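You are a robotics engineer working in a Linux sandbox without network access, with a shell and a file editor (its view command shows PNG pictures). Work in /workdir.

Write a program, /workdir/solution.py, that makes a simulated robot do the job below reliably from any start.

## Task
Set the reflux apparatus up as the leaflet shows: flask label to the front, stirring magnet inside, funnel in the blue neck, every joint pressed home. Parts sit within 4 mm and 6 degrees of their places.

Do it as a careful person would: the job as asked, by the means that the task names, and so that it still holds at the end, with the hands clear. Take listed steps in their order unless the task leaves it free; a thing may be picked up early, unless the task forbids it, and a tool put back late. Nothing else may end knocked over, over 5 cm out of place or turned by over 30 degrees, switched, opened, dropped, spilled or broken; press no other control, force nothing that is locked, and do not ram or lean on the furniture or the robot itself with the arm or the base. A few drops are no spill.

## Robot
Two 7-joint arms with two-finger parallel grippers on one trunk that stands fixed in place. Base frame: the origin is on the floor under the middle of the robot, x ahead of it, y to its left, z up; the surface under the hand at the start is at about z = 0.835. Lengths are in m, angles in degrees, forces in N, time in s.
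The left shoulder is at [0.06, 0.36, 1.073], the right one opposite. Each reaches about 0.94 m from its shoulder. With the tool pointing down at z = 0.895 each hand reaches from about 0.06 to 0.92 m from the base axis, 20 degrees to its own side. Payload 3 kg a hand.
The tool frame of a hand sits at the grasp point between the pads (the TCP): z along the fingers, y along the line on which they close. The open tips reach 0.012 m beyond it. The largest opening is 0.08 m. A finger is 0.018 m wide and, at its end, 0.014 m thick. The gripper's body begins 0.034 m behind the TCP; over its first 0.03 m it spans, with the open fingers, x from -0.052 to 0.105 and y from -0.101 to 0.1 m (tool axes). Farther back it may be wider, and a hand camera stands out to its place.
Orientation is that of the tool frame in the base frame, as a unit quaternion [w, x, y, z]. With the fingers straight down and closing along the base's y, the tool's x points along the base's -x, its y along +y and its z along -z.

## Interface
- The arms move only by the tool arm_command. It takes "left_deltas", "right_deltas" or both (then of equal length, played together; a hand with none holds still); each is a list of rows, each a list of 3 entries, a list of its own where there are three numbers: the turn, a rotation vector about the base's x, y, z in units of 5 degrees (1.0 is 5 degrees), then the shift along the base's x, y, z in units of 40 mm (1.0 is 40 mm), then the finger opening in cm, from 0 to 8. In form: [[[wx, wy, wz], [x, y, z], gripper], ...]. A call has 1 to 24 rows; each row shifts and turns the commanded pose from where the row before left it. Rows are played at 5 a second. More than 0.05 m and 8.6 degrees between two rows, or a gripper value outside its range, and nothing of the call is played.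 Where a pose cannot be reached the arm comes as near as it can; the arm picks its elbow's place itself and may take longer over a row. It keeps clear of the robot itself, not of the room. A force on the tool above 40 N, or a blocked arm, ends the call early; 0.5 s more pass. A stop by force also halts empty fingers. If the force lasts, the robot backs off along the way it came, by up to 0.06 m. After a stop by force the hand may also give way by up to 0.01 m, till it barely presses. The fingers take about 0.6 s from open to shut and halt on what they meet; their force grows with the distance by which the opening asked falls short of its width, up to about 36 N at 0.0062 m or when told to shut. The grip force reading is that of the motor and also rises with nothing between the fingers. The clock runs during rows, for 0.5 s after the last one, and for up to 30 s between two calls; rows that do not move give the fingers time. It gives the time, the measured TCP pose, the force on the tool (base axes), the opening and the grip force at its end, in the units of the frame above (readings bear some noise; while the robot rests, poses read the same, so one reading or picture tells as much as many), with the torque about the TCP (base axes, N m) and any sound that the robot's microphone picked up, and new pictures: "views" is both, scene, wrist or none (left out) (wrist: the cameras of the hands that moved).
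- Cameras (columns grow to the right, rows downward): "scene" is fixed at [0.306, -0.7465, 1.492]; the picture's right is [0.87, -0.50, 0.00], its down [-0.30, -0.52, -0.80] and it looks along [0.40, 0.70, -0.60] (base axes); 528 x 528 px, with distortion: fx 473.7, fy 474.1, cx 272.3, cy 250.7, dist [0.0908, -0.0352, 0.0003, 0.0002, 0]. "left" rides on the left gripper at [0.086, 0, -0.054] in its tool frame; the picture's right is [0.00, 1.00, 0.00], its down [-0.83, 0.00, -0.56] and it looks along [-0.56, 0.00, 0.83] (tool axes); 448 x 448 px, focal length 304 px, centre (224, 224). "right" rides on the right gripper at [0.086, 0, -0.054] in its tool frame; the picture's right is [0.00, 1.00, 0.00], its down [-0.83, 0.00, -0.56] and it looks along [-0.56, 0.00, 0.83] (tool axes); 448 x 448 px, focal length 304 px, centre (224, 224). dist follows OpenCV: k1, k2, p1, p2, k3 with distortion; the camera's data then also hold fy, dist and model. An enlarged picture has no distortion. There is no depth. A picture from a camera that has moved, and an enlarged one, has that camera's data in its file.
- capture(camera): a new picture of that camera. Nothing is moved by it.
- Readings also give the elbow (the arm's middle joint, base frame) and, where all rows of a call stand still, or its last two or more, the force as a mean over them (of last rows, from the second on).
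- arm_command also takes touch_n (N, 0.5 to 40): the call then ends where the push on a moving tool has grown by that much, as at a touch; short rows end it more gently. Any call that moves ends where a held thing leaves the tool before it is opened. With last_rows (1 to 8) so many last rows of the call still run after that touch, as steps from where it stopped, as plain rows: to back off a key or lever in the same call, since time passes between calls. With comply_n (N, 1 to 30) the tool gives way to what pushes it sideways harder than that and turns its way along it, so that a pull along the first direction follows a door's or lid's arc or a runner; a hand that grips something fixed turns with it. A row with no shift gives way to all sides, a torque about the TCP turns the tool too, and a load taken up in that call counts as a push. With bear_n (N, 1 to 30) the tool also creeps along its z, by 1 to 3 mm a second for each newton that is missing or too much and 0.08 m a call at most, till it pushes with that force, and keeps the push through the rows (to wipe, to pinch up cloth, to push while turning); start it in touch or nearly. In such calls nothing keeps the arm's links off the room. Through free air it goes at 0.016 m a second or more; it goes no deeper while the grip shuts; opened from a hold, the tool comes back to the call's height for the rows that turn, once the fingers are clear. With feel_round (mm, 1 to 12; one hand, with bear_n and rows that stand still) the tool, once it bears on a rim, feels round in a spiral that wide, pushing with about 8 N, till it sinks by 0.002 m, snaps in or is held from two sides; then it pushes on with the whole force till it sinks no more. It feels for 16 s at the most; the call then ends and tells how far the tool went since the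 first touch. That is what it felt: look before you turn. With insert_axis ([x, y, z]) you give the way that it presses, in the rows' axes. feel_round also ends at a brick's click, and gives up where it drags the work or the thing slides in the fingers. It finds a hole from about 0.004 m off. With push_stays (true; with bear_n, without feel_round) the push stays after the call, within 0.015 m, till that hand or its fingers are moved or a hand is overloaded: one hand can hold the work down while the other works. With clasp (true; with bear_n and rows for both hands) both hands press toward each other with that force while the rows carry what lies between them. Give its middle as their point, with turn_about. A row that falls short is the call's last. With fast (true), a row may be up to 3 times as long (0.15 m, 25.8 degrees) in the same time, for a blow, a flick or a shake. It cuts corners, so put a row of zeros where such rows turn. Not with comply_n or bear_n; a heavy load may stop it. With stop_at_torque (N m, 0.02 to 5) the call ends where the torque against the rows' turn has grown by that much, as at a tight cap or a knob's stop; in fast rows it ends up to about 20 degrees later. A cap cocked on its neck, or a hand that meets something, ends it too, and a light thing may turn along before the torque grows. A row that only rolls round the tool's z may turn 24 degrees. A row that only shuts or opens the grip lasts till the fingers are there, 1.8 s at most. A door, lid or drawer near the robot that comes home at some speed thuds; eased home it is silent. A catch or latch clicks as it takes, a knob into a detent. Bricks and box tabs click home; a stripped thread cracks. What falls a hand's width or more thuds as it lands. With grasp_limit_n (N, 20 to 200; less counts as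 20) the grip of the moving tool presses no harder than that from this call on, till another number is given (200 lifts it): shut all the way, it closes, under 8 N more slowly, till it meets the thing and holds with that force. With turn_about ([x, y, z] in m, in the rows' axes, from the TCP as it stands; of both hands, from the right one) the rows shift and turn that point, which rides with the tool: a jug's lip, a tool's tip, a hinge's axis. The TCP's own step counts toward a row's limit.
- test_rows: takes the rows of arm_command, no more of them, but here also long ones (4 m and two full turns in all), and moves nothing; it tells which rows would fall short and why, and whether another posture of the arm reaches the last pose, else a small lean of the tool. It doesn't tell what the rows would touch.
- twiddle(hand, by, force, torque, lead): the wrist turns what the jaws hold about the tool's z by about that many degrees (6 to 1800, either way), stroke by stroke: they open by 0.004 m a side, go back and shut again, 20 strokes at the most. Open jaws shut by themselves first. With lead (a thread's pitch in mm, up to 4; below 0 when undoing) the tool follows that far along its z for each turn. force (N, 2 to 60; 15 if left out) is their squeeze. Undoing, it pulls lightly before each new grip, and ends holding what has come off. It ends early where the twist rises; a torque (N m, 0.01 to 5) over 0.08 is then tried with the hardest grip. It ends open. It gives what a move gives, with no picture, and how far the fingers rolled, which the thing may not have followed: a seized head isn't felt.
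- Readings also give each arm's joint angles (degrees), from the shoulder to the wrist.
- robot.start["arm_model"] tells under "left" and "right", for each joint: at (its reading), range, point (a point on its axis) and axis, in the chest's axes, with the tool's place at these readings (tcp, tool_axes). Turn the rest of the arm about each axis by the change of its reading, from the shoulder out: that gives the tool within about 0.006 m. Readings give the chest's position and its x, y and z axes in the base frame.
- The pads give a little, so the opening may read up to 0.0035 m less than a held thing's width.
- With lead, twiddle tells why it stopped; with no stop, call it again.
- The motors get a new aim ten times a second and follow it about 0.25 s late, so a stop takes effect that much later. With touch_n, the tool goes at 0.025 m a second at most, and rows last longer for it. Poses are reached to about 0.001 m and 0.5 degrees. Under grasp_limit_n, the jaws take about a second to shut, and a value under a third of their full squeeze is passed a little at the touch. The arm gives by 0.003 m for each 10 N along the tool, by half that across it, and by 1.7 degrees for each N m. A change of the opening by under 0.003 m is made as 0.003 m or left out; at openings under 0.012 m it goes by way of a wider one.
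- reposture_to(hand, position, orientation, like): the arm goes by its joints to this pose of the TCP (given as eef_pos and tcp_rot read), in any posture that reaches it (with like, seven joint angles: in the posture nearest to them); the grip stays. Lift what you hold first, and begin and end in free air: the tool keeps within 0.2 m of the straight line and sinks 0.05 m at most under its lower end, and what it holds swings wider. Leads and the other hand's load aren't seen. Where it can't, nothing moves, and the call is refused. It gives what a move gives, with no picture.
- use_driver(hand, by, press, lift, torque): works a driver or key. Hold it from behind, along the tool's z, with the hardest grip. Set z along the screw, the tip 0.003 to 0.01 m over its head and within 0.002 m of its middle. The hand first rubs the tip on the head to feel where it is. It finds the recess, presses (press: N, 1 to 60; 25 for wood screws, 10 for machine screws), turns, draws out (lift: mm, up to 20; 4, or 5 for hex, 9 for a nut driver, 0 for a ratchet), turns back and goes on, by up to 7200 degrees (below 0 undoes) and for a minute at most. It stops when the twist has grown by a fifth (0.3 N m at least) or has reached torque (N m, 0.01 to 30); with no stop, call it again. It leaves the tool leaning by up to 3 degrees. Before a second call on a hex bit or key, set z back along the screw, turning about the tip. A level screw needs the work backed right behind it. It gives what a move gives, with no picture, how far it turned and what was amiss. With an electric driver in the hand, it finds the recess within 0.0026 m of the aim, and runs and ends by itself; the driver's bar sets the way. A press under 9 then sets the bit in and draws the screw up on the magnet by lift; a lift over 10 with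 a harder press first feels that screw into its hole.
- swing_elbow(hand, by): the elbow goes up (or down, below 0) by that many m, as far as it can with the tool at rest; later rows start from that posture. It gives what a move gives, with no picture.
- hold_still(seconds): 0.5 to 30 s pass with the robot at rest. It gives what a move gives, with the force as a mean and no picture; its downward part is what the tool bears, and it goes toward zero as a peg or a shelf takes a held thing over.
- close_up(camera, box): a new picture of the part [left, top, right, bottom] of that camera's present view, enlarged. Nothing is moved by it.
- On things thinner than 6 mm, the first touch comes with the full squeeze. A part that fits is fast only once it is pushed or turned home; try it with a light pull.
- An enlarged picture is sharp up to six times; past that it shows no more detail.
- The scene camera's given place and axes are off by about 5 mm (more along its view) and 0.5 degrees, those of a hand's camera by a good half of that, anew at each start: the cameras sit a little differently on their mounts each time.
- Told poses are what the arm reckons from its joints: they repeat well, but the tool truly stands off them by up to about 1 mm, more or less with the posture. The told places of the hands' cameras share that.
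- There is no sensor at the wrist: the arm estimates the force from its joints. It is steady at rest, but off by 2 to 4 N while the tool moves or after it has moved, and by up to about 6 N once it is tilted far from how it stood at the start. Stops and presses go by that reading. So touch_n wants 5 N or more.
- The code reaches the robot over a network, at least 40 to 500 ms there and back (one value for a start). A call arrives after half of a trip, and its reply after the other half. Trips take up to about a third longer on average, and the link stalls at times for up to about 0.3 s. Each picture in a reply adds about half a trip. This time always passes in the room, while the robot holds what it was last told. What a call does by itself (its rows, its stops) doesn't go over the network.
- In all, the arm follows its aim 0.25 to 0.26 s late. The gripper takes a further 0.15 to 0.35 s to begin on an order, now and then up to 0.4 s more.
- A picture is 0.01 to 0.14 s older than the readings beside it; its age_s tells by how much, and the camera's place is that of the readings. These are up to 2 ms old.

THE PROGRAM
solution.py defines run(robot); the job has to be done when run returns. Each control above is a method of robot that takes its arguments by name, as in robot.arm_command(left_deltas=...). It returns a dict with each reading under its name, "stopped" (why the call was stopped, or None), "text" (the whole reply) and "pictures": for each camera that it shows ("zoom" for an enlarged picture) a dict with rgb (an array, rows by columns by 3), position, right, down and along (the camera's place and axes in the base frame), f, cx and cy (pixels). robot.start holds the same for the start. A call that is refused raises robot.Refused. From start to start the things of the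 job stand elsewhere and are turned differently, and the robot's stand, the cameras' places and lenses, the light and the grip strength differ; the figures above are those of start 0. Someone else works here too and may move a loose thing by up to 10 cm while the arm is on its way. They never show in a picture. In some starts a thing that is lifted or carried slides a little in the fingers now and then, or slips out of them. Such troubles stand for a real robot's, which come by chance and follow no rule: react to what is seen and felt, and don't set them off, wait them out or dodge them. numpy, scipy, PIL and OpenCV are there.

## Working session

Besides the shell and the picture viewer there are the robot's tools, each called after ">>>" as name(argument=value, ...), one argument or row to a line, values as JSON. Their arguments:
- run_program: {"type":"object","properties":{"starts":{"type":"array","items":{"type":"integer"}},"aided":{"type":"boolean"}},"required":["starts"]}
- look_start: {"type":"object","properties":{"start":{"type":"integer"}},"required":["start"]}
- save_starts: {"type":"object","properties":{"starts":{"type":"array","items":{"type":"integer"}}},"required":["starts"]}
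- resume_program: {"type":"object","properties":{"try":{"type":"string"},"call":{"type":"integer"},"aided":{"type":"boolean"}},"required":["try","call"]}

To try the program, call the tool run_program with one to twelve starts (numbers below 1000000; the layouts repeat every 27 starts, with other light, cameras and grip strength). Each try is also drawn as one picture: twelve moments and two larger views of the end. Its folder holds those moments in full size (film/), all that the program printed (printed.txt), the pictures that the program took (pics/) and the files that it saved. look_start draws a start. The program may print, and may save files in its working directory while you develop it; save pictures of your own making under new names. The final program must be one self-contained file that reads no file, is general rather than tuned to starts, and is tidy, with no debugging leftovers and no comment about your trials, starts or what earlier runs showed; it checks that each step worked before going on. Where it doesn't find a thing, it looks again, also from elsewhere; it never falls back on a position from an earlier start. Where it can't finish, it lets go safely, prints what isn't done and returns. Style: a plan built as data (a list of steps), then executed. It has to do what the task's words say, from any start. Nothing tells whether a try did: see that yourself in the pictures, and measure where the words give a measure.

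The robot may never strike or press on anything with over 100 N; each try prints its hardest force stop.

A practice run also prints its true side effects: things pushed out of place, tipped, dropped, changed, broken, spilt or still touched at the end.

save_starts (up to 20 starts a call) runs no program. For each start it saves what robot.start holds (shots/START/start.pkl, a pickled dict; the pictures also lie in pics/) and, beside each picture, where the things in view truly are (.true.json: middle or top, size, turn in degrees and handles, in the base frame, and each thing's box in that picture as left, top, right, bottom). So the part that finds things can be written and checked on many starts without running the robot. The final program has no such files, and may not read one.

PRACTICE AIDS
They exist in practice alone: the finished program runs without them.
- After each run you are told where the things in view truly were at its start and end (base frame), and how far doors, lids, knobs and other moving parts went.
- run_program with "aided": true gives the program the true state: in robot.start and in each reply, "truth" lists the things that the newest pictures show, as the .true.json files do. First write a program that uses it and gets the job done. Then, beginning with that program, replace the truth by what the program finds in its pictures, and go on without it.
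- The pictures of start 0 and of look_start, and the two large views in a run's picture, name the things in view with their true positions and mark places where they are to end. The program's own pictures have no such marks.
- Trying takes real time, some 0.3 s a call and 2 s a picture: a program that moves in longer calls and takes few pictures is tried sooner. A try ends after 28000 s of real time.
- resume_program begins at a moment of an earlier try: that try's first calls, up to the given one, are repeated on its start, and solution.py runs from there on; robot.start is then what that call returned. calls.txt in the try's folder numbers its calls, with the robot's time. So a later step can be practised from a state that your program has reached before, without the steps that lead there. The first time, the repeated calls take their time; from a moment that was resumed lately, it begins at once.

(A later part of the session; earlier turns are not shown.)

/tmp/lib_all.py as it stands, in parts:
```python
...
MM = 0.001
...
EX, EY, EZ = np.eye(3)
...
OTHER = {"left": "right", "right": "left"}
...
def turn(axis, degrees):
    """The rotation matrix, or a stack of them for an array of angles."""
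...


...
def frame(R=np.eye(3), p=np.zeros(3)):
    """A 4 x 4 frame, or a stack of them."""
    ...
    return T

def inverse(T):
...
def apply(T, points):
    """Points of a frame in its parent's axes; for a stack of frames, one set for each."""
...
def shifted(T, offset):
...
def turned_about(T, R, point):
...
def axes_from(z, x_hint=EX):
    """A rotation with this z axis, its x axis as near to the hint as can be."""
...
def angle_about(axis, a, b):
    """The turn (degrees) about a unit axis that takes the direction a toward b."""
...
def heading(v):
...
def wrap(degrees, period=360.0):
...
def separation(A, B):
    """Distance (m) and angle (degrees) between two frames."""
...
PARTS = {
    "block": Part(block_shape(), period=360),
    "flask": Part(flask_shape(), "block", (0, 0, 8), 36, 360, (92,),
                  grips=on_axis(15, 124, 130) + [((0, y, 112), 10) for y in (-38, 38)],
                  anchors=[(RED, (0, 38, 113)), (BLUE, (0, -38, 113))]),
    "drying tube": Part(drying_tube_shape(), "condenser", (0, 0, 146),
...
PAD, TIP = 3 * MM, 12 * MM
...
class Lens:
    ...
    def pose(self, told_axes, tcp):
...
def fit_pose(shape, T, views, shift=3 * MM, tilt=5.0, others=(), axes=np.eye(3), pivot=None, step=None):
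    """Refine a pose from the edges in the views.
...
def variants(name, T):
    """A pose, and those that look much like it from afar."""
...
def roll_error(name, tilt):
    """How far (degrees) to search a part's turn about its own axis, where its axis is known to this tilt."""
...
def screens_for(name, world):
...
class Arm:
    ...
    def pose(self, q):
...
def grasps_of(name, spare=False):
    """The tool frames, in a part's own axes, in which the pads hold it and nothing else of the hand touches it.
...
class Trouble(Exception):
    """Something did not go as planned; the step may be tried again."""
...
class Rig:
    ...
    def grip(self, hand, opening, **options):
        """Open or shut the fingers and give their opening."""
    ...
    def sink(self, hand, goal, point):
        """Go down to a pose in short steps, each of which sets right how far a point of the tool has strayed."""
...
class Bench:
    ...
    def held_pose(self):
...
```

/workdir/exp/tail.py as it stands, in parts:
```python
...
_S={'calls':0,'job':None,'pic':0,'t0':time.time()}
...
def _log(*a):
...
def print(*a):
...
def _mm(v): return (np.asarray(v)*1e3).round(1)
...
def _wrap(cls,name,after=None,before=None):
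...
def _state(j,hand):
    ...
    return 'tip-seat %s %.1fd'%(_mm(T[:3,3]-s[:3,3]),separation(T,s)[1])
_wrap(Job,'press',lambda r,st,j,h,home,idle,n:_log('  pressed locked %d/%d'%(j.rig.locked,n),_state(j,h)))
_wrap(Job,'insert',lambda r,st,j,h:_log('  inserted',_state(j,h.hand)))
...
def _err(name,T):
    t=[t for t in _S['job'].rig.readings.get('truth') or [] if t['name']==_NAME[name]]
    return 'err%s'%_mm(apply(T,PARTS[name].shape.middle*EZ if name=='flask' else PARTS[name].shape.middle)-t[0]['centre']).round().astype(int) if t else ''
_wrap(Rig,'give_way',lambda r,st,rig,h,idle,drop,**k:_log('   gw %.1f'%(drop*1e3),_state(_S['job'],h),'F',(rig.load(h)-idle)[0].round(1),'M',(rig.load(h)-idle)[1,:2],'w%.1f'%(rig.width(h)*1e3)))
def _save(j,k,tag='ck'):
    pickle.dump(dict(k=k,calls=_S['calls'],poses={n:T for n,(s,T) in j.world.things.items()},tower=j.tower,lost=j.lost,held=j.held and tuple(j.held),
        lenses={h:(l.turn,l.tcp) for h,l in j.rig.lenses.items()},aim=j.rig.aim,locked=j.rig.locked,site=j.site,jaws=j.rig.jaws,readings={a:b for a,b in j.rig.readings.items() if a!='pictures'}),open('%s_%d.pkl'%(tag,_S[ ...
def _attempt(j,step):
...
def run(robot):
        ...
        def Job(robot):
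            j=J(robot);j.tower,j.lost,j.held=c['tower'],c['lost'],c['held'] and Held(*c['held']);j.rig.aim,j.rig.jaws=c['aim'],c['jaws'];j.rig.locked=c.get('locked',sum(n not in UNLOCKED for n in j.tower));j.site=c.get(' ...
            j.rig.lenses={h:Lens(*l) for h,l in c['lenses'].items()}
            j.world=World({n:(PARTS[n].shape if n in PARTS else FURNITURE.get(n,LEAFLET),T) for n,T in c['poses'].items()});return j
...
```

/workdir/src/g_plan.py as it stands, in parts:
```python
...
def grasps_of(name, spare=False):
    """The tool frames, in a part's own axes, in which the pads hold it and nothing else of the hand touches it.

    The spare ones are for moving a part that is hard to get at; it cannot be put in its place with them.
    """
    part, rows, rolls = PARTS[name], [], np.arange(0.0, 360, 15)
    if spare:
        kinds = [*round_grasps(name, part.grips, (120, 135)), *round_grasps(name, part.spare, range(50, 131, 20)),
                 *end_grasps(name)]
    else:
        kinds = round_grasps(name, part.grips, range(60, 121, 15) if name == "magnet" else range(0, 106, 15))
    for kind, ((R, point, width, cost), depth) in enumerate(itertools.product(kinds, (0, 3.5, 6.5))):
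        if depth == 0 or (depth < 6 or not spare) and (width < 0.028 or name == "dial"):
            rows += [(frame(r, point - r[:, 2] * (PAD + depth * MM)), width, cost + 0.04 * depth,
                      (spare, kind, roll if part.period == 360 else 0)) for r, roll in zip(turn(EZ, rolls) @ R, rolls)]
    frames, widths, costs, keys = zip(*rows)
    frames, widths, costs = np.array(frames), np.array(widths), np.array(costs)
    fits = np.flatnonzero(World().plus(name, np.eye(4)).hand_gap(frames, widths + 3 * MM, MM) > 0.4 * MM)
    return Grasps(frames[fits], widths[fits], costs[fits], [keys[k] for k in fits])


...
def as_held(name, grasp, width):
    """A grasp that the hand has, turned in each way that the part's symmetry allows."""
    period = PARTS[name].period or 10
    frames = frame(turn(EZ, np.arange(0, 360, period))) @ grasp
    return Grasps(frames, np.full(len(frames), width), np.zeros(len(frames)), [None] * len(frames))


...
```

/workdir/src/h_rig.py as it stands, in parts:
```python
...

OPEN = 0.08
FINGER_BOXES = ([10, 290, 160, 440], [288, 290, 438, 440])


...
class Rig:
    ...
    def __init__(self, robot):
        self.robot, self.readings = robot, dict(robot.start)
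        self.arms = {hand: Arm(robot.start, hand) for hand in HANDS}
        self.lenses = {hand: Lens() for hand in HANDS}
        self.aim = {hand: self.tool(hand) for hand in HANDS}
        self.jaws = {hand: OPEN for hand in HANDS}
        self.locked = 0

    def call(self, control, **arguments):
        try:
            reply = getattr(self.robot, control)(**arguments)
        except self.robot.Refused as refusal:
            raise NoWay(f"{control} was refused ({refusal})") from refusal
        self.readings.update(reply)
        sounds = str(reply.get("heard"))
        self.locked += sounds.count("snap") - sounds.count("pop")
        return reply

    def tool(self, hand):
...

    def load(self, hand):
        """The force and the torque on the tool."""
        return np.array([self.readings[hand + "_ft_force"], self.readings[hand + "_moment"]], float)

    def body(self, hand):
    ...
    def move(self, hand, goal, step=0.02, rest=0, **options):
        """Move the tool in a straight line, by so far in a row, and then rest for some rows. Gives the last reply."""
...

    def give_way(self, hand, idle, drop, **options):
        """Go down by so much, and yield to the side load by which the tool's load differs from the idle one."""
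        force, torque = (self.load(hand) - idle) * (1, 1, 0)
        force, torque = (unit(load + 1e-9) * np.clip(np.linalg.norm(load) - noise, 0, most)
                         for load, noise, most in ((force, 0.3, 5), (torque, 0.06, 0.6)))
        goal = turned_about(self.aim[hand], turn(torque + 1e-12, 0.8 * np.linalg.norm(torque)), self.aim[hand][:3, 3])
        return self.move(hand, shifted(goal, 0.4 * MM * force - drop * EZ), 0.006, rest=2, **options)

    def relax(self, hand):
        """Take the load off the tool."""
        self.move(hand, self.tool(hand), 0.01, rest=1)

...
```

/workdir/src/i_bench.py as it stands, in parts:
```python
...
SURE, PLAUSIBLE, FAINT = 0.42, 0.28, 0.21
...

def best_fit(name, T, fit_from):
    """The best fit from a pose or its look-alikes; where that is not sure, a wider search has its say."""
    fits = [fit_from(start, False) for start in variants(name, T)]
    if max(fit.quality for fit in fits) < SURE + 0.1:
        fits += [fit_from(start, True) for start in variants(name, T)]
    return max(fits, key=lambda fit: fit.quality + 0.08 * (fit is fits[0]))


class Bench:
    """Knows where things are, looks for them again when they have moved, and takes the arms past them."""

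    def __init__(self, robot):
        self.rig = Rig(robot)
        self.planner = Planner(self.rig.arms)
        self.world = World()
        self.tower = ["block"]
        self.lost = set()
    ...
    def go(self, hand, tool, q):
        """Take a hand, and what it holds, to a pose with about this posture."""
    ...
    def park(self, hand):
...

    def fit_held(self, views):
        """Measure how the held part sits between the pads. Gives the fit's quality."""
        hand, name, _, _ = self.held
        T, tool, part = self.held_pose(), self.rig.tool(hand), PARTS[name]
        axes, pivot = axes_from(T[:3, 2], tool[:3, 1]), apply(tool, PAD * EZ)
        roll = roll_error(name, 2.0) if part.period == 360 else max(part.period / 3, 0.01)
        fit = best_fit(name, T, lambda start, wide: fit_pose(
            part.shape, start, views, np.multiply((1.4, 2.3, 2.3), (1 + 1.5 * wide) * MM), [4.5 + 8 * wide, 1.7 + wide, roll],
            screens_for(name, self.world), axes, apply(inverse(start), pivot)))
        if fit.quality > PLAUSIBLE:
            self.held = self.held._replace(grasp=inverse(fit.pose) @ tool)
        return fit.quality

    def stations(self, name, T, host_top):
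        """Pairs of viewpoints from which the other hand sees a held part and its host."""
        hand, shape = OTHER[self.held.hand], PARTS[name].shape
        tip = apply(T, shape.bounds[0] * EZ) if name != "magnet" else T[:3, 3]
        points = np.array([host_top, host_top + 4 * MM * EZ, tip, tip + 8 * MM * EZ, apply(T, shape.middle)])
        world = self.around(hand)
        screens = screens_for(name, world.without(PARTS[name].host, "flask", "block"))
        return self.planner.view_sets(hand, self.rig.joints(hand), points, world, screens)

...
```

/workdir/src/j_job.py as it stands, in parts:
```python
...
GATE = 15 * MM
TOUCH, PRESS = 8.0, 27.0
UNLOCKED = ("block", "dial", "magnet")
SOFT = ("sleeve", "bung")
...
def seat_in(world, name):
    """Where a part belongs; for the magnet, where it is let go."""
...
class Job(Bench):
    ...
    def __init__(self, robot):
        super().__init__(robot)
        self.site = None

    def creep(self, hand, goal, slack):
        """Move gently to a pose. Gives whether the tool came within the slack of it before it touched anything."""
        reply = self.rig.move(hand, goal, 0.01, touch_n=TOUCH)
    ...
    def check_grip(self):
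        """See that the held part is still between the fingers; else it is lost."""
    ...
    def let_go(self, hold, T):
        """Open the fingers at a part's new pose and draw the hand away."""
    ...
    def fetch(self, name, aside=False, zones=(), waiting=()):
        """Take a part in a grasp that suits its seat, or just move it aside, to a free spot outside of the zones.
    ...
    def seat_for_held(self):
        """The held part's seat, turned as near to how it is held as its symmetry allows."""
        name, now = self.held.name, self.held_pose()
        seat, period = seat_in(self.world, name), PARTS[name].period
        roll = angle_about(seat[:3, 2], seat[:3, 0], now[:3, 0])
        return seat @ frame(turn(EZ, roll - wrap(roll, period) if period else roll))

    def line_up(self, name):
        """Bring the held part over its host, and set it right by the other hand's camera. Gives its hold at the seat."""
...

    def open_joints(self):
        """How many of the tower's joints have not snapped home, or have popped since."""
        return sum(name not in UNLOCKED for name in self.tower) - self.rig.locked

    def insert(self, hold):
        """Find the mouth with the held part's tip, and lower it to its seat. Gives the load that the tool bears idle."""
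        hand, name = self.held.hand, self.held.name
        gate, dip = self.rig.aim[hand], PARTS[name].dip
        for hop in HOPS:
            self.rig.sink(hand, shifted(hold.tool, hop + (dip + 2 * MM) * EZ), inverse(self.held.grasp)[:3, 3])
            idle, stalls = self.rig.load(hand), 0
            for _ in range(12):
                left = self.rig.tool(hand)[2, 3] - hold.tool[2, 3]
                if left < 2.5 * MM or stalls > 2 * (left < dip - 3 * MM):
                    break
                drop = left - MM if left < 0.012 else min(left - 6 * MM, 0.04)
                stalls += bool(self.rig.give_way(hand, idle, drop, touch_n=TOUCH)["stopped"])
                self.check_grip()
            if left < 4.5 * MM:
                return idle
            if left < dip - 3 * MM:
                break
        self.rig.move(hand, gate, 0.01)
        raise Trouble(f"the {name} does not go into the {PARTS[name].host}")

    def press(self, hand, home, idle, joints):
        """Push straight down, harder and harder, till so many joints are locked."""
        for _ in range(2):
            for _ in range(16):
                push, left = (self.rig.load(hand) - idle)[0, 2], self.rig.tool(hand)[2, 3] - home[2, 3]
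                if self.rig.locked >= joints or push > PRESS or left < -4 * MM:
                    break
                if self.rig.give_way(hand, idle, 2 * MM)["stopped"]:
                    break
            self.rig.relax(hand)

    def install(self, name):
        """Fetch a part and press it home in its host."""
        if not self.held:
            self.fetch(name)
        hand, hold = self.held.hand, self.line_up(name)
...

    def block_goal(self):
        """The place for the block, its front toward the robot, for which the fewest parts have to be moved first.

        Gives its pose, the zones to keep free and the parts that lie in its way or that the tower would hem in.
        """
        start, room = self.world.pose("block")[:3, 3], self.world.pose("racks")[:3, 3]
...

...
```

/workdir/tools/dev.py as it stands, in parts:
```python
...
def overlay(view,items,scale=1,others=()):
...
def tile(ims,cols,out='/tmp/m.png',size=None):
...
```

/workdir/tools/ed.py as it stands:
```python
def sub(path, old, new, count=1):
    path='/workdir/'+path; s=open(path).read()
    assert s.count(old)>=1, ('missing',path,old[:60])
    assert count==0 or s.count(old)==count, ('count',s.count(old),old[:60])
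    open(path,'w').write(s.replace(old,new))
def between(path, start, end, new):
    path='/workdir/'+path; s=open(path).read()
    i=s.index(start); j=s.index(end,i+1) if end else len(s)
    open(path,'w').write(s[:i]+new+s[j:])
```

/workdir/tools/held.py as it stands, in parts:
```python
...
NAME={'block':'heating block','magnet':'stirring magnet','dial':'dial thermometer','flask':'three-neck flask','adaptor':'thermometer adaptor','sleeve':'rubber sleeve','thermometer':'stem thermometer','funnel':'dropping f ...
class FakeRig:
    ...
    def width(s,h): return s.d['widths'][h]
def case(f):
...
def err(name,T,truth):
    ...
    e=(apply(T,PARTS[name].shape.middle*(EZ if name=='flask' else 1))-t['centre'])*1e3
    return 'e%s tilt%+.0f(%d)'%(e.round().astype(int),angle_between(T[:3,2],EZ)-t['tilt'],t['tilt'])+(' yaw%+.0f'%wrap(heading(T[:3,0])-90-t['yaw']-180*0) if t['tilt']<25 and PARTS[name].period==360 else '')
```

```bash
cd /workdir && cp -r src src_bak_0300 && cat > /tmp/e1.py <<'EOF'
exec(open('/workdir/tools/ed.py').read())
# free roll
sub('src/g_plan.py','''    """A grasp that the hand has, turned in each way that the part's symmetry allows."""
    period = PARTS[name].period or 10
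    frames = frame(turn(EZ, np.arange(0, 360, period))) @ grasp''','''    """A grasp that the hand has; all round the part's axis, unless the part has a front."""
    frames = frame(turn(EZ, np.arange(0, 360, 360 if PARTS[name].period == 360 else 10))) @ grasp''')
sub('src/j_job.py','''        """The held part's seat, turned as near to how it is held as its symmetry allows."""
        name, now = self.held.name, self.held_pose()
        seat, period = seat_in(self.world, name), PARTS[name].period
        roll = angle_about(seat[:3, 2], seat[:3, 0], now[:3, 0])
        return seat @ frame(turn(EZ, roll - wrap(roll, period) if period else roll))''','''        """The held part's seat; a part that has no front may stay turned as it is."""
        seat = seat_in(self.world, self.held.name)
        roll = angle_about(seat[:3, 2], seat[:3, 0], self.held_pose()[:3, 0])
        return seat @ frame(turn(EZ, roll * (PARTS[self.held.name].period != 360)))''')
sub('src/g_plan.py','width, cost + 0.04 * depth,','width, cost + (0.04 if width > 0.008 else 0.1) * depth,')
# impedance
between('src/h_rig.py','    def give_way(','    def relax(','''    def give_way(self, hand, home, idle, drop, **options):
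        """Go down by so much. Sideways, act as a spring that is at rest over the home pose and under the idle force."""
        stray = home[:3, 3] - self.tool(hand)[:3, 3] + (self.force(hand) - idle) / SPRING
        return self.move(hand, shifted(self.aim[hand], np.clip(0.9 * stray, -2 * MM, 2 * MM) * (1, 1, 0) - drop * EZ),
                         0.006, rest=2, **options)

''')
sub('src/h_rig.py','''    def load(self, hand):
        """The force and the torque on the tool."""
        return np.array([self.readings[hand + "_ft_force"], self.readings[hand + "_moment"]], float)
''','''    def force(self, hand):
        return np.array(self.readings[hand + "_ft_force"], float)
''')
sub('src/h_rig.py','OPEN = 0.08\n','OPEN = 0.08\nSPRING = 2.0 / MM\n')
sub('src/h_rig.py','''        self.locked = 0
''','''        self.snaps = self.pops = 0
''')
sub('src/h_rig.py','''        self.locked += sounds.count("snap") - sounds.count("pop")
''','''        self.snaps, self.pops = self.snaps + sounds.count("snap"), self.pops + sounds.count("pop")
''')
EOF
python3 /tmp/e1.py && cat tools/dev.py | head -30; cat tools/build.py; sed -n 150,335p src/d_find.py
```

```text
import sys,glob,pickle,os,time
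sys.path.insert(0,'/workdir/tools')
_src=''.join(open(f).read() for f in sorted(glob.glob('/workdir/src/*.py')))
open('/tmp/lib_all.py','w').write(_src)
exec(compile(_src,'/tmp/lib_all.py','exec'))
from PIL import Image
np.set_printoptions(precision=3,suppress=True,linewidth=200)
def overlay(view,items,scale=1,others=()):
    im=cv2.resize(view.rgb,None,fx=scale,fy=scale,interpolation=cv2.INTER_CUBIC)
    for shape,T in items:
        d=np.linalg.norm(T[:3,3]-view.eye)
        p,u,n,a,b=visible_edges(shape,T,view,max(5*d/view.f/scale,0.0003),others)
        for q in u: cv2.circle(im,(int((q[0]*scale-.5)*16),int((q[1]*scale-.5)*16)),12,(255,0,255),-1,cv2.LINE_AA,4)
    return im
def tile(ims,cols,out='/tmp/m.png',size=None):
    if size: ims=[cv2.resize(i,(size,int(size*i.shape[0]/i.shape[1])),interpolation=cv2.INTER_AREA) for i in ims]
    w=max(i.shape[1] for i in ims);h=max(i.shape[0] for i in ims)
    m=np.zeros((h*((len(ims)+cols-1)//cols),w*cols,3),np.uint8)
    for k,i in enumerate(ims): m[k//cols*h:k//cols*h+i.shape[0],k%cols*w:k%cols*w+i.shape[1]]=i
    Image.fromarray(m).save(out)
def load(s):
    return pickle.load(open(sorted(glob.glob(f'/workdir/runs/00[78]_start{s}/survey.pkl'))[-1],'rb'))
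def truths(D):
    T={}
    for v in D:
        for t in v.get('truth') or []: T[t['name']]=t
    return T
_MOUNT=frame(np.array([[0,1,0],[-.8267,0,-.5626],[-.5626,0,.8267]]).T,[0.086,0,-0.054])
def calview(s,v,_C={}):
    if not _C: _C.update(pickle.load(open('/workdir/tools/cal12.pkl','rb')))
#!/usr/bin/env python3
"""build.py [tail files...]: solution.py = src/*.py + tails"""
import glob,sys
s=''.join(open(f).read() for f in sorted(glob.glob('/workdir/src/*.py')))
for t in sys.argv[1:]: s+='\n\n'+open(t).read()
open('/workdir/solution.py','w').write(s)
compile(s,'solution.py','exec'); print(len(s.splitlines()),'lines')
class Search:
    """The search for things in a set of views, in a world of things that are known already."""

    def __init__(self, views, world):
        self.views, self.world = views, world
        self.tints = [Tints(view, world.things) for view in views]
        self.rng = np.random.default_rng(1)
        for name in world.things:
            if name in PARTS:
                self.explain(name)

    def explain(self, name):
        shape, T = self.world.things[name]
        own = {*shape.cones[:, 9], *(box[2] for box in shape.boxes), *([BLUE] if name == "block" else [])}
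        for tints in self.tints:
            tints.explain(shape, T, own)

    def near(self, point, border=-30):
        """The views that have this point in them, the nearest first."""
        return sorted((t for t in self.tints if t.view.sees(np.array([point]), border=border, screened=False)[0]),
                      key=lambda t: np.linalg.norm(t.view.eye - point))

    def anchors(self, material, count, region):
        """The places at which the most views show this material; region is None or a point to keep near."""
        points, heights = [np.zeros((0, 3))], np.arange(4, 180, 4) * MM
        for tints in self.tints:
            inner = cv2.distanceTransform((tints.maps[..., material] > 0.4).astype(np.uint8), cv2.DIST_L2, 3)
            v, u = np.nonzero((inner > 1.5) & (inner >= cv2.dilate(inner, np.ones((5, 5)))))
            pick = self.rng.permutation(len(u))[:150]
            rays = tints.view.rays(np.c_[u[pick], v[pick]] + 0.5)
            rays = rays[rays[:, 2] < -0.2]
            line = tints.view.eye + rays[:, None] * ((TABLE + heights - tints.view.eye[2]) / rays[:, 2:])[..., None]
            best = self.agreement(line, material).argmax(1) if len(rays) else []
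            points.append(line[np.arange(len(rays)), best])
        points = np.vstack(points)
        if region is not None:
            points = points[np.linalg.norm((points - region)[:, :2], axis=1) < 0.2]
        score, chosen = self.agreement(points, material), []
        while len(chosen) < count and len(score) and score.max() > 0.25:
            chosen.append(points[score.argmax()])
            score[np.linalg.norm(points - chosen[-1], axis=1) < (12 if material in HUES else 20) * MM] = -1
        return chosen

    def agreement(self, points, material):
        around = np.vstack([np.zeros(3), np.eye(3), -np.eye(3)]) * 3 * MM
        values = np.array([t.at(points[..., None, :] + around[:1 if points.ndim > 2 else 7], material).mean(-1)
                           for t in self.tints])
        return values.sum(0) / ((values != 0).sum(0) + 1.5)

    def score(self, shape, poses):
        """How well the colours in and beside the outline agree with each pose, from -1 to 1."""
        outer, inner, normals, materials = probes(shape)
        outer, inner, normals = apply(poses, outer), apply(poses, inner), normals @ np.swapaxes(poses[:, :3, :3], 1, 2)
        worth = np.where(np.isin(materials, list(HUES)), 2.0, 1.0)
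        sums = np.zeros((2, 2, len(poses)))
        for tints in self.near(inner.mean((0, 1)))[:7]:
            facing = dot(normals, unit(tints.view.eye - inner.mean(1))[:, None])
            for k, (points, kinds, weight) in enumerate(((inner, materials, ramp(facing, -0.3, 0) * (1.1 - facing) * worth),
                                                         (outer, np.zeros_like(materials), ramp(abs(facing), 0.4, 0.1)))):
                n, m = np.nonzero(weight > 0)
                values, weight = tints.at(points[n, m], kinds[m]), (weight / weight.sum(1, keepdims=True))[n, m]
                sums[k] += [np.bincount(n, weight * x, len(poses)) for x in (values, values != 0)]
        sunk = np.maximum(TABLE - inner[..., 2].min(1), 0)
        return [0.6, 0.4] @ (sums[:, 0] / (sums[:, 1] + 0.8)) - sunk / (20 * MM)

    def climb(self, part, T):
        """Random search round a pose."""
        shape = part.shape
        for shift in (5 * MM, 3 * MM, 1.5 * MM):
            spins = self.rng.standard_normal((160, 3)) * min(0.35, 1.5 * shift / shape.extent)
            R = Rotation.from_rotvec(spins).as_matrix() @ T[:3, :3]
            if part.period == 360 and shape.extent < 0.095:
                R[::2] = R[::2] @ turn(EZ, self.rng.uniform(0, 360, 80))
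            pivot = shape.middle * EZ
            poses = frame(R, apply(T, pivot) + self.rng.standard_normal((160, 3)) * shift * 0.7 - R @ pivot)
            poses[0] = T
            score = self.score(shape, poses)
            T = poses[score.argmax()]
        return T, score.max()

    def shortlist(self, shape, poses, place):
        """The numbers of the poses in which the views of a place show most of a shape's core."""
        core, materials = spine(shape)
        centres = apply(poses, core)
        kept = np.flatnonzero(centres[..., 2].min(1) > TABLE)
        rough = sum(t.at(centres[kept], materials).mean(1) for t in self.near(place))
        return kept[np.argsort(-rough)[:300]] if len(kept) and np.ndim(rough) else []

    def shifts(self, name, T):
        """The best rough pose, with its score, of a part that has been moved along the counter from a pose."""
        shape = PARTS[name].shape
        places = grid(-0.13, 0.13, -0.13, 0.13, 0.003 + shape.extent / 30)
        drops = {0, round(TABLE - apply(T, shape.skin(0.005))[:, 2].min(), 2)}
        poses = np.vstack([frame(p=np.c_[places, np.full(len(places), drop)]) @ T for drop in drops])
        poses = poses[self.shortlist(shape, poses, apply(T, shape.middle))]
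        score = self.score(shape, poses) if len(poses) else []
        return [(poses[score.argmax()], score.max() + 0.04)] if len(poses) else []

    def guesses(self, name, last=None):
        """Rough poses of a part with their scores, the best first; last: the pose near which to search."""
        part = PARTS[name]
        found, region = ([], None) if last is None else (self.shifts(name, last), apply(last, part.shape.middle))
        k = np.arange(int(250 + 6000 * part.shape.extent * (name != "flask"))) + 0.5
        z = 1 - 2 * k / len(k)
        ways = np.c_[np.sqrt(1 - z * z) * np.cos(2.4 * k), np.sqrt(1 - z * z) * np.sin(2.4 * k), z]
        resting = np.array([*(turn(EZ, np.arange(0, 360, 6)) @ turn(EY, part.lying[0]) @ EZ), EZ, -EZ])
        turns = np.array([axes_from(way, EZ) for way in [*ways, *resting]])
        bonus = np.r_[np.zeros(len(ways)), np.full(len(resting), 0.04)]
        if part.period == 360:
            rolls = turn(EZ, np.arange(0, 360, 22.5 if name == "flask" else 90))
            turns, bonus = (turns[:, None] @ rolls).reshape(-1, 3, 3), np.repeat(bonus, len(rolls))
            turns, bonus = np.vstack([turns, turn(EZ, np.arange(0, 360, 15))]), np.r_[bonus, np.full(24, 0.04)]
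        for material, points in part.anchors:
            bonuses = np.repeat(bonus, len(points))
            for anchor in self.anchors(material, 4 if material in HUES else 24, region):
                poses = frame(turns[:, None], anchor - points @ np.swapaxes(turns, 1, 2)).reshape(-1, 4, 4)
                kept = self.shortlist(part.shape, poses, anchor)
                if len(kept):
                    score = self.score(part.shape, poses[kept]) + bonuses[kept]
                    for group in (bonuses[kept] > 0, bonuses[kept] == 0):
                        if group.any():
                            found.append((poses[kept][group][score[group].argmax()], score[group].max()))
        found = distinct(part, found, 6 * MM)[:8]
        return distinct(part, [self.climb(part, T) for T, _ in found], 5 * MM)

    def part(self, name, last=None):
        """The best fit of a part, with its merit."""
        part, best = PARTS[name], (Fit(np.eye(4)), 0.0)
        guesses = self.guesses(name, last)
        for T, score in guesses[:5]:
            if score < guesses[0][1] - 0.25:
                break
            views = [t.view for t in self.near(apply(T, part.shape.middle), 10)[:7]]
            for start in variants(name, T):
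                fit = fit_part(name, start, views, self.world, 3 * MM)
                if (rest := at_rest(name, fit.pose, self.world)) is not None:
                    level = fit_resting(name, rest, views, self.world, 1.5 * MM)
                    fit = level if level.quality > fit.quality - (0.2 if name == "magnet" else 0.04) else fit
                merit = 0.5 * (fit.quality + self.score(part.shape, fit.pose[None])[0]) - self.world.misfit(name, fit.pose)
                if merit > best[1]:
                    best = fit, merit
        return best

    def upright(self, shape, points, materials, places, yaws):
        """The place and the yaw on the counter at which points of an upright thing meet their materials best."""
        def score(poses):
            values = np.array([t.at(apply(poses, points), materials) for t in self.tints])
            return (values.sum(0) / ((values != 0).sum(0) + 1)).mean(1)
        poses = frame(p=np.c_[places, np.full(len(places), TABLE)])
        poses = poses[np.argsort(-score(poses @ frame(turn(EZ, np.median(yaws)))))[:8]]
        poses = (poses[:, None] @ frame(turn(EZ, yaws))).reshape(-1, 4, 4)
        T = poses[score(poses).argmax()]
        views = [t.view for t in self.tints]
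        others = list(self.world.things.values())
        fit = fit_pose(shape, T, views, [6 * MM, 6 * MM, 0.3 * MM], [0.02, 0.02, np.ptp(yaws[:2]) / 2 + 0.05],
                       others, step=shape.extent / 25)
        return fit_pose(shape, fit.pose, views, [2 * MM, 2 * MM, 0.3 * MM], [0.02, 0.02, np.ptp(yaws[:2]) / 4 + 0.05],
                        others, step=shape.extent / 25)

    def racks(self):
        points = [(x + a * i + 7 * i * out, y + b * j, height) for (x, y), (a, b), height in RACKS
                  for i in (-1, 1) for j in np.linspace(-0.6, 0.6, 3) for out in (-1, 1)]
        points += [(x + a * i, y + b * j + 7 * j * out, height) for (x, y), (a, b), height in RACKS
                   for i in (-0.5, 0.5) for j in (-1, 1) for out in (-1, 1)]
        return self.upright(FURNITURE["racks"], np.array(points) * MM, np.tile([LIGHT, NOTHING], len(points) // 2),
                            grid(0.5, 0.78, -0.6, -0.1, 0.008), np.zeros(2))

    def leaflet(self):
        corners, room = LEAFLET.marks[:, :3], self.world.things["racks"][1][:3, 3]
        across, up = unit(corners[1] - corners[0]), unit(corners[3] - corners[0])
        points = [corners[0] + across * d + up * 0.012 * out for d in np.linspace(0.03, 0.39, 6) for out in (1, -1)]
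        points += [corner + up * d + across * 0.012 * out * side for corner, side in zip(corners, (1, -1))
                   for d in (0.015, 0.035, 0.06) for out in (1, -1)]
        return self.upright(LEAFLET, np.array(points), np.tile([LIGHT, NOTHING], len(points) // 2),
                            room[:2] + grid(0.25, 0.48, -0.05, 0.4, 0.008), np.arange(-12, 13, 3.0))

    def block(self):
        spokes = turn(EZ, np.arange(0, 360, 30)) @ EX
        well = np.array([57.9, 52.2, 37]) + np.vstack([np.zeros(3), spokes[::2] * 7])
        points = np.vstack([spokes * 62 + (0, 0, 35.5), spokes * 76 + (0, 0, 35.5), well]) * MM
        room = self.world.things["racks"][1][:3, 3]
        fit = self.upright(PARTS["block"].shape, points, np.repeat([LIGHT, NOTHING, LIGHT], [12, 12, 7]),
                           room[:2] + grid(-0.08, 0.46, -0.2, 0.72, 0.007), np.arange(0, 360, 5.0))
        return fit, fit.quality
```

```bash
cd /workdir && cat > /tmp/e2.py <<'EOF'
exec(open('/workdir/tools/ed.py').read())
between('src/i_bench.py','def best_fit(','class Bench:','''def better(fit, rivals, margin):
    """A fit, or the best of its rivals if that beats it by the margin."""
    return max([fit, *rivals], key=lambda other: other.quality + margin * (other is fit))


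def best_fit(name, T, fit_from, swung=()):
    """The best fit from a pose and its look-alikes. fit_from takes a pose and how much wider to search, 0 to 1.

    Where that is not sure, wider searches have their say, and those from the swung poses.
    """
    fit, flipped = fit_from(T, 0), variants(name, T)[1:]
    rivals = [fit_from(start, 0) for start in flipped]
    if name == "flask" or better(fit, rivals, 0).quality < SURE + 0.1:
        fit = better(fit, [fit_from(T, 1), *(fit_from(start, 0.3) for start in swung)], 0.04)
        rivals += [fit_from(start, 1) for start in flipped]
    fit = better(fit, rivals, 0.08)
    rolls = (-18, -12, -6, 6, 12, 18) if PARTS[name].period == 360 and name != "block" else ()
    return better(fit, [fit_from(fit.pose @ frame(turn(EZ, roll)), 0) for roll in rolls], 0.03)


''')
between('src/i_bench.py','    def fit_held(','    def stations(','''    def fit_held(self, views):
        """Measure how the held part sits between the pads, about which it may have swung. Gives the fit's quality."""
        hand, name, _, _ = self.held
        T, tool, part = self.held_pose(), self.rig.tool(hand), PARTS[name]
        closing, pivot = tool[:3, 1], apply(tool, PAD * EZ)
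        roll = max(roll_error(name, 2.0), 4 * (name == "flask"))

        def fit_from(start, wide):
            return fit_pose(part.shape, start, views, np.multiply((1.4, 2.3, 2.3), (1 + 1.5 * wide) * MM),
                            [4.5 + 8 * wide, 1.7 + wide, roll], screens_for(name, self.world),
                            axes_from(start[:3, 2], closing), apply(inverse(start), pivot))

        swings = (-40, -30, -20, -10, 10, 20, 30, 40) if part.shape.extent > 0.04 else ()
        fit = best_fit(name, T, fit_from, [turned_about(T, turn(closing, swing), pivot) for swing in swings])
        if fit.quality > PLAUSIBLE:
            self.held = self.held._replace(grasp=inverse(fit.pose) @ tool)
        return fit.quality

''')
between('src/j_job.py','    def open_joints(','    def block_goal(','''    def open_joints(self):
        """How many of the tower's joints have not snapped home, or have popped since."""
        return sum(name not in UNLOCKED for name in self.tower) - self.rig.snaps + self.rig.pops

    def insert(self, hold):
        """Find the mouth with the held part's tip, and lower it onto its seat. Gives the force that the tool bears idle."""
        hand, name = self.held.hand, self.held.name
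        gate, dip = self.rig.aim[hand], PARTS[name].dip
        for hop in HOPS:
            self.rig.sink(hand, shifted(hold.tool, hop + (dip + 2 * MM) * EZ), inverse(self.held.grasp)[:3, 3])
            home, idle, stalls = self.rig.tool(hand), self.rig.force(hand), 0
            for _ in range(12):
                left, push = self.rig.tool(hand)[2, 3] - hold.tool[2, 3], self.rig.force(hand)[2] - idle[2]
                entered = left < dip - 3 * MM
                if left < 2.5 * MM or (entered and left < 6 * MM and (push > 4 or stalls)):
                    return idle
                if stalls > 2 * entered:
                    break
                drop = left - MM if left < 0.012 else min(left - 6 * MM, 0.04)
                stalls += bool(self.rig.give_way(hand, home, idle, drop, touch_n=TOUCH)["stopped"])
                self.check_grip()
            if entered:
                break
        self.rig.move(hand, gate, 0.01)
        raise Trouble(f"the {name} does not go into the {PARTS[name].host}")

    def press(self, hand, idle, joints):
        """Push down, harder and harder, till so many joints have snapped home, and ease off.

        Over a side neck the push leans toward the flask's foot, and it ends at the first sound.
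        """
        rig = self.rig
        home, start, snaps, pops = rig.tool(hand), rig.force(hand), rig.snaps, rig.pops
        foot = seat_in(self.world, "flask")[:3, 3] - home[:3, 3]
        aside = np.hypot(*foot[:2]) > 0.02
        for _ in range(26):
            push, slid = rig.force(hand)[2] - idle[2], home[2, 3] - rig.tool(hand)[2, 3]
            if rig.pops > pops or rig.snaps >= snaps + (1 if aside else joints) or push > PRESS - 4 * aside or slid > 0.01:
                break
            lean = aside * LEAN * (push + 2) * foot / -foot[2]
            if rig.give_way(hand, home, start - lean, (2 if push < 9 else 1.3) * MM)["stopped"]:
                break
        rig.relax(hand)

    def install(self, name):
        """Fetch a part and press it home in its host."""
        if not self.held:
            self.fetch(name)
        hand, hold = self.held.hand, self.line_up(name)
        gate, snaps, joints = self.rig.aim[hand], self.rig.snaps, self.open_joints() + 1
        idle = self.insert(hold)
        if name not in UNLOCKED and self.rig.snaps == snaps:
            self.press(hand, idle, joints)
            if self.rig.snaps == snaps and self.troubles["snap", name] < 2:
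                self.troubles["snap", name] += 1
                self.rig.move(hand, gate, 0.01)
                raise Trouble(f"the {name} does not snap home")
        self.let_go(hold, shifted(self.seat_for_held(), -0.14 * EZ * (name == "magnet")))
        self.tower.append(name)
        with contextlib.suppress(Trouble):
            self.secure()

    def secure(self):
        """While a joint is open, press each neck again; the middle one first, so that the flask stands fast."""
        for names in NECKS:
            if self.open_joints() > 0 and not any(map(self.press_again, names)) and "flask" in names:
                break
        if self.open_joints() > 0:
            raise Trouble("a joint is still open")

    def press_again(self, name):
        """Take hold of a part of the tower and press it down. Gives whether the fingers could get at it."""
        if name not in self.tower:
            return False
        holds = self.planner.holds(name, self.world.pose(name), grasps_of(name), self.world, 0.01)
        for hold in [hold for hold in holds if np.hypot(*hold.grasp[:2, 3]) < 0.02][:1]:
            hand = hold.hand
            self.park(OTHER[hand])
            self.rig.grip(hand, hold.opening)
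            self.go(hand, shifted(hold.tool, hold.away), hold.q)
            arrived = self.creep(hand, hold.tool, 2 * MM)
            if arrived:
                self.rig.grip(hand, 0, grasp_limit_n=200)
                self.press(hand, self.rig.force(hand), self.open_joints())
                self.rig.grip(hand, hold.opening)
            self.rig.move(hand, shifted(hold.tool, hold.away), 0.01)
            return arrived
        return False

''')
sub('src/j_job.py','TOUCH, PRESS = 8.0, 27.0\n','TOUCH, PRESS, LEAN = 8.0, 30.0, 0.6\n')
sub('src/j_job.py','''HOPS = ''','''NECKS = (("flask", "condenser"), ("thermometer", "sleeve", "adaptor"), ("flask", "condenser"), ("stopper", "funnel"),
         ("bung", "drying tube", "condenser", "flask"))
HOPS = ''')
sub('src/j_job.py','''        self.site = None

    def creep''','''        self.site = None
        self.troubles = collections.Counter()

    def creep''')
# tail
sub('exp/tail.py','''lambda r,st,j,h,home,idle,n:_log('  pressed locked %d/%d'%(j.rig.locked,n),_state(j,h))''','''lambda r,st,j,h,idle,n:_log('  pressed snaps %d pops %d'%(j.rig.snaps,j.rig.pops),_state(j,h))''')
between('exp/tail.py',"_wrap(Rig,'give_way'","def _save(","""_wrap(Rig,'give_way',lambda r,st,rig,h,home,idle,drop,**k:_log('   gw %.1f'%(drop*1e3),_state(_S['job'],h) or _mm(rig.tool(h)[:3,3]-home[:3,3]),'dF',(rig.force(h)-idle).round(1),'F',rig.force(h).round(1),'w%.1f'%(rig.width(h)*1e3)))
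_wrap(Job,'press_again',lambda r,st,j,n:n in j.tower and _log(' press_again',n,r))
""")
sub('exp/tail.py','locked=j.rig.locked,','locked=j.rig.snaps-j.rig.pops,')
sub('exp/tail.py','j.rig.locked=c.get','j.rig.snaps=c.get')
sub('tools/ck.py','j.rig.locked=c.get','j.rig.snaps=c.get')
sub('exp/tail.py',""".round().astype(int) if t else ''""",""".round().astype(int)+(' yaw%+.0f'%wrap(heading(T[:3,0])+90-t[0]['yaw']) if PARTS[name].period==360 and t[0]['tilt']<25 else '') if t else ''""")
sub('tools/held.py',"heading(T[:3,0])-90-t['yaw']-180*0","heading(T[:3,0])+90-t['yaw']")
EOF
python3 /tmp/e2.py; ls runs/019_start*/dump | wc -l; cat > /tmp/t1.py <<'EOF'
exec(open('/workdir/tools/held.py').read())
for f in sorted(glob.glob('/workdir/runs/01[89]_start*/dump/*held*')):
    b,views,truth=case(f);n=b.held.name;T0=b.held_pose();t=time.time()
    q=b.fit_held(views)
    print(f.split('/')[3][2:]+f.split('/')[-1][:4],n[:7],len(views),'q%.2f'%q,'%.0fd'%separation(T0,b.held_pose())[1],err(n,b.held_pose(),truth),'%.1fs'%(time.time()-t))
EOF
OMP_NUM_THREADS=1 python3 -W ignore /tmp/t1.py | sort -k2,2 -s | sed 's/  */ /g; s/\[ /[/' | awk '{printf "%-66s", $0; if (NR%2==0) print ""}'
```

```text
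73
9_start00054 adaptor 1 q0.90 4d e[0 0 1] tilt+5(89) 0.1s          9_start00380 adaptor 1 q0.95 2d e[0 0 0] tilt+1(90) 0.1s          
9_start00402 adaptor 4 q0.84 1d e[0 -1 0] tilt-0(1) 0.2s          9_start110126 adaptor 1 q0.76 0d e[-2 -2 1] tilt-1(90) 0.1s       
9_start110355 adaptor 1 q0.91 1d e[-2 0 1] tilt-1(90) 0.1s        9_start110382 adaptor 4 q0.57 1d e[0 -1 0] tilt-1(1) 0.3s         
9_start50213 adaptor 1 q0.76 4d e[0 -1 1] tilt+5(90) 0.1s         9_start50559 adaptor 1 q0.91 0d e[-2 -1 1] tilt-1(90) 0.1s        
9_start50578 adaptor 4 q0.54 2d e[-1 0 0] tilt+1(1) 0.2s          9_start50967 condens 1 q0.59 1d e[1 0 1] tilt+0(0) yaw+3 0.5s     
9_start50988 condens 4 q0.64 7d e[0 -2 1] tilt+0(0) yaw-4 1.9s    9_start51001 condens 4 q0.64 0d e[0 -1 1] tilt+0(0) yaw-4 1.9s    
9_start00254 dial 1 q0.82 2d e[-1 1 1] tilt+2(92) 0.0s            9_start00274 dial 4 q0.76 2d e[0 -1 1] tilt+0(2) 0.2s             
9_start110254 dial 1 q0.83 0d e[0 0 0] tilt-0(92) 0.0s            9_start110279 dial 4 q0.47 0d e[1 -1 1] tilt-1(1) 0.9s            
9_start50071 dial 1 q0.63 2d e[0 1 2] tilt+3(92) 0.0s             9_start50442 dial 1 q0.79 0d e[0 0 0] tilt-0(92) 0.0s             
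9_start50466 dial 4 q0.57 0d e[-4 2 -3] tilt+0(0) 0.1s            9_start50480 dial 4 q0.53 0d e[-4 1 -3] tilt+0(0) 0.1s            
9_start51056 drying 1 q0.59 1d e[0 0 0] tilt+1(90) 0.1s           9_start51083 drying 4 q0.43 2d e[-1 0 3] tilt+1(1) 1.8s           
9_start00161 flask 1 q0.73 28d e[1 0 -1] tilt-0(71) 1.8s          9_start00187 flask 2 q0.65 26d e[0 0 1] tilt+0(21) yaw-4 3.3s     
9_start00200 flask 2 q0.73 12d e[0 -1 1] tilt+0(4) yaw+0 3.4s     9_start00213 flask 2 q0.75 10d e[0 -1 1] tilt+0(0) yaw-0 3.9s     
9_start110185 flask 1 q0.65 1d e[0 0 1] tilt+0(0) yaw+0 1.9s      9_start110213 flask 2 q0.60 1d e[0 0 0] tilt+0(0) yaw+0 3.6s      
9_start20113 flask 1 q0.71 33d e[-2 -1 0] tilt-0(63) 2.3s         9_start20134 flask 2 q0.65 17d e[1 -1 1] tilt+0(3) yaw+0 4.1s     
9_start20144 flask 2 q0.65 13d e[0 0 1] tilt+0(0) yaw-0 3.8s      9_start20154 flask 2 q0.65 10d e[1 0 1] tilt-1(1) yaw+0 4.1s      
9_start20164 flask 2 q0.64 4d e[1 -1 1] tilt-0(1) yaw-0 4.1s      9_start20177 flask 2 q0.64 0d e[0 0 1] tilt+0(0) yaw+0 3.6s       
9_start50288 flask 1 q0.77 20d e[2 1 -1] tilt-1(102) 1.1s         9_start50353 flask 1 q0.65 1d e[1 0 0] tilt-1(115) 1.3s           
9_start50379 flask 1 q0.71 1d e[0 0 0] tilt+1(0) yaw+1 2.0s       9_start50402 flask 2 q0.60 1d e[1 -1 0] tilt-0(1) yaw+1 3.3s      
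9_start110564 funnel 1 q0.51 2d e[0 -1 0] tilt-0(1) yaw+3 1.1s    9_start110586 funnel 4 q0.59 5d e[0 0 1] tilt-0(1) yaw-2 1.8s     
9_start110601 funnel 4 q0.56 2d e[0 0 1] tilt+0(0) yaw+1 1.7s     9_start50806 funnel 1 q0.73 12d e[0 0 0] tilt-0(108) 0.4s         
9_start50828 funnel 4 q0.68 9d e[0 -1 0] tilt+0(0) yaw+2 1.6s     9_start50839 funnel 4 q0.75 1d e[0 0 0] tilt+0(0) yaw+1 1.5s      
9_start00306 magnet 1 q0.91 1d e[0 -2 -1] tilt+90(0) 0.0s         9_start00327 magnet 4 q0.85 3d e[0 0 0] tilt+82(7) 0.1s           
9_start00338 magnet 4 q0.80 2d e[0 1 1] tilt+85(7) 0.1s           9_start00349 magnet 4 q0.85 2d e[0 1 0] tilt+83(7) 0.1s           
9_start110310 magnet 1 q0.82 2d e[0 -1 0] tilt+91(0) 0.0s         9_start110328 magnet 4 q0.71 1d e[-1 0 1] tilt+85(4) 0.1s         
9_start50508 magnet 1 q0.70 1d e[0 -1 -1] tilt+90(0) 0.0s         9_start50530 magnet 4 q0.80 1d e[0 0 0] tilt+82(8) 0.1s           
9_start00464 sleeve 2 q0.67 1d e[0 1 0] tilt+1(0) 0.1s            9_start110446 sleeve 2 q0.64 1d e[-1 0 1] tilt+1(0) 0.1s          
9_start50641 sleeve 2 q0.68 1d e[-1 -1 0] tilt-0(1) 0.1s          9_start50675 sleeve 2 q0.67 0d e[0 0 1] tilt+0(0) 0.1s            
9_start50883 stopper 1 q0.68 2d e[0 1 -1] tilt-1(73) 0.0s         9_start50903 stopper 2 q0.70 4d e[0 0 1] tilt-0(4) 0.1s           
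9_start50915 stopper 2 q0.73 1d e[0 0 0] tilt+1(0) 0.1s           9_start00507 thermom 1 q0.84 2d e[0 -1 0] tilt+0(1) 0.1s          
9_start110483 thermom 1 q0.54 1d e[0 0 2] tilt+1(1) 0.1s          9_start110508 thermom 4 q0.64 1d e[0 0 0] tilt+1(0) 0.2s          
9_start20254 thermom 1 q0.80 1d e[-1 -1 0] tilt+1(2) 0.0s         9_start50714 thermom 1 q0.81 1d e[0 0 1] tilt+1(1) 0.1s           
9_start50737 thermom 4 q0.73 3d e[0 0 0] tilt-0(1) 0.2s           9_start50752 thermom 4 q0.73 2d e[0 -1 0] tilt+0(0) 0.2s          
```

```bash
cd /workdir && cat > /tmp/t2.py <<'EOF'
exec(open('/workdir/tools/held.py').read())
ims=[]
for f,ks in (('019_start5/dump/1001_held_condenser.pkl',(0,2)),('019_start5/dump/0480_held_dial.pkl',(0,2))):
    b,views,truth=case('/workdir/runs/'+f);n=b.held.name;b.fit_held(views);print(truth[NAME[n]])
    ims+=[overlay(views[k],[(PARTS[n].shape,b.held_pose())],1,screens_for(n,b.world)) for k in ks]
tile(ims,2,size=560)
EOF
OMP_NUM_THREADS=1 python3 -W ignore /tmp/t2.py
```

```text
{'name': 'coil condenser', 'centre': [0.761, 0.021, 1.077], 'size': [0.03, 0.048, 0.167], 'yaw': -88.0, 'tilt': 0, 'foot_top_z': [0.993, 1.161]}
{'name': 'dial thermometer', 'centre': [0.697, -0.031, 0.937], 'size': [0.032, 0.032, 0.094], 'yaw': 149.0, 'tilt': 0, 'foot_top_z': [0.89, 0.984]}
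```

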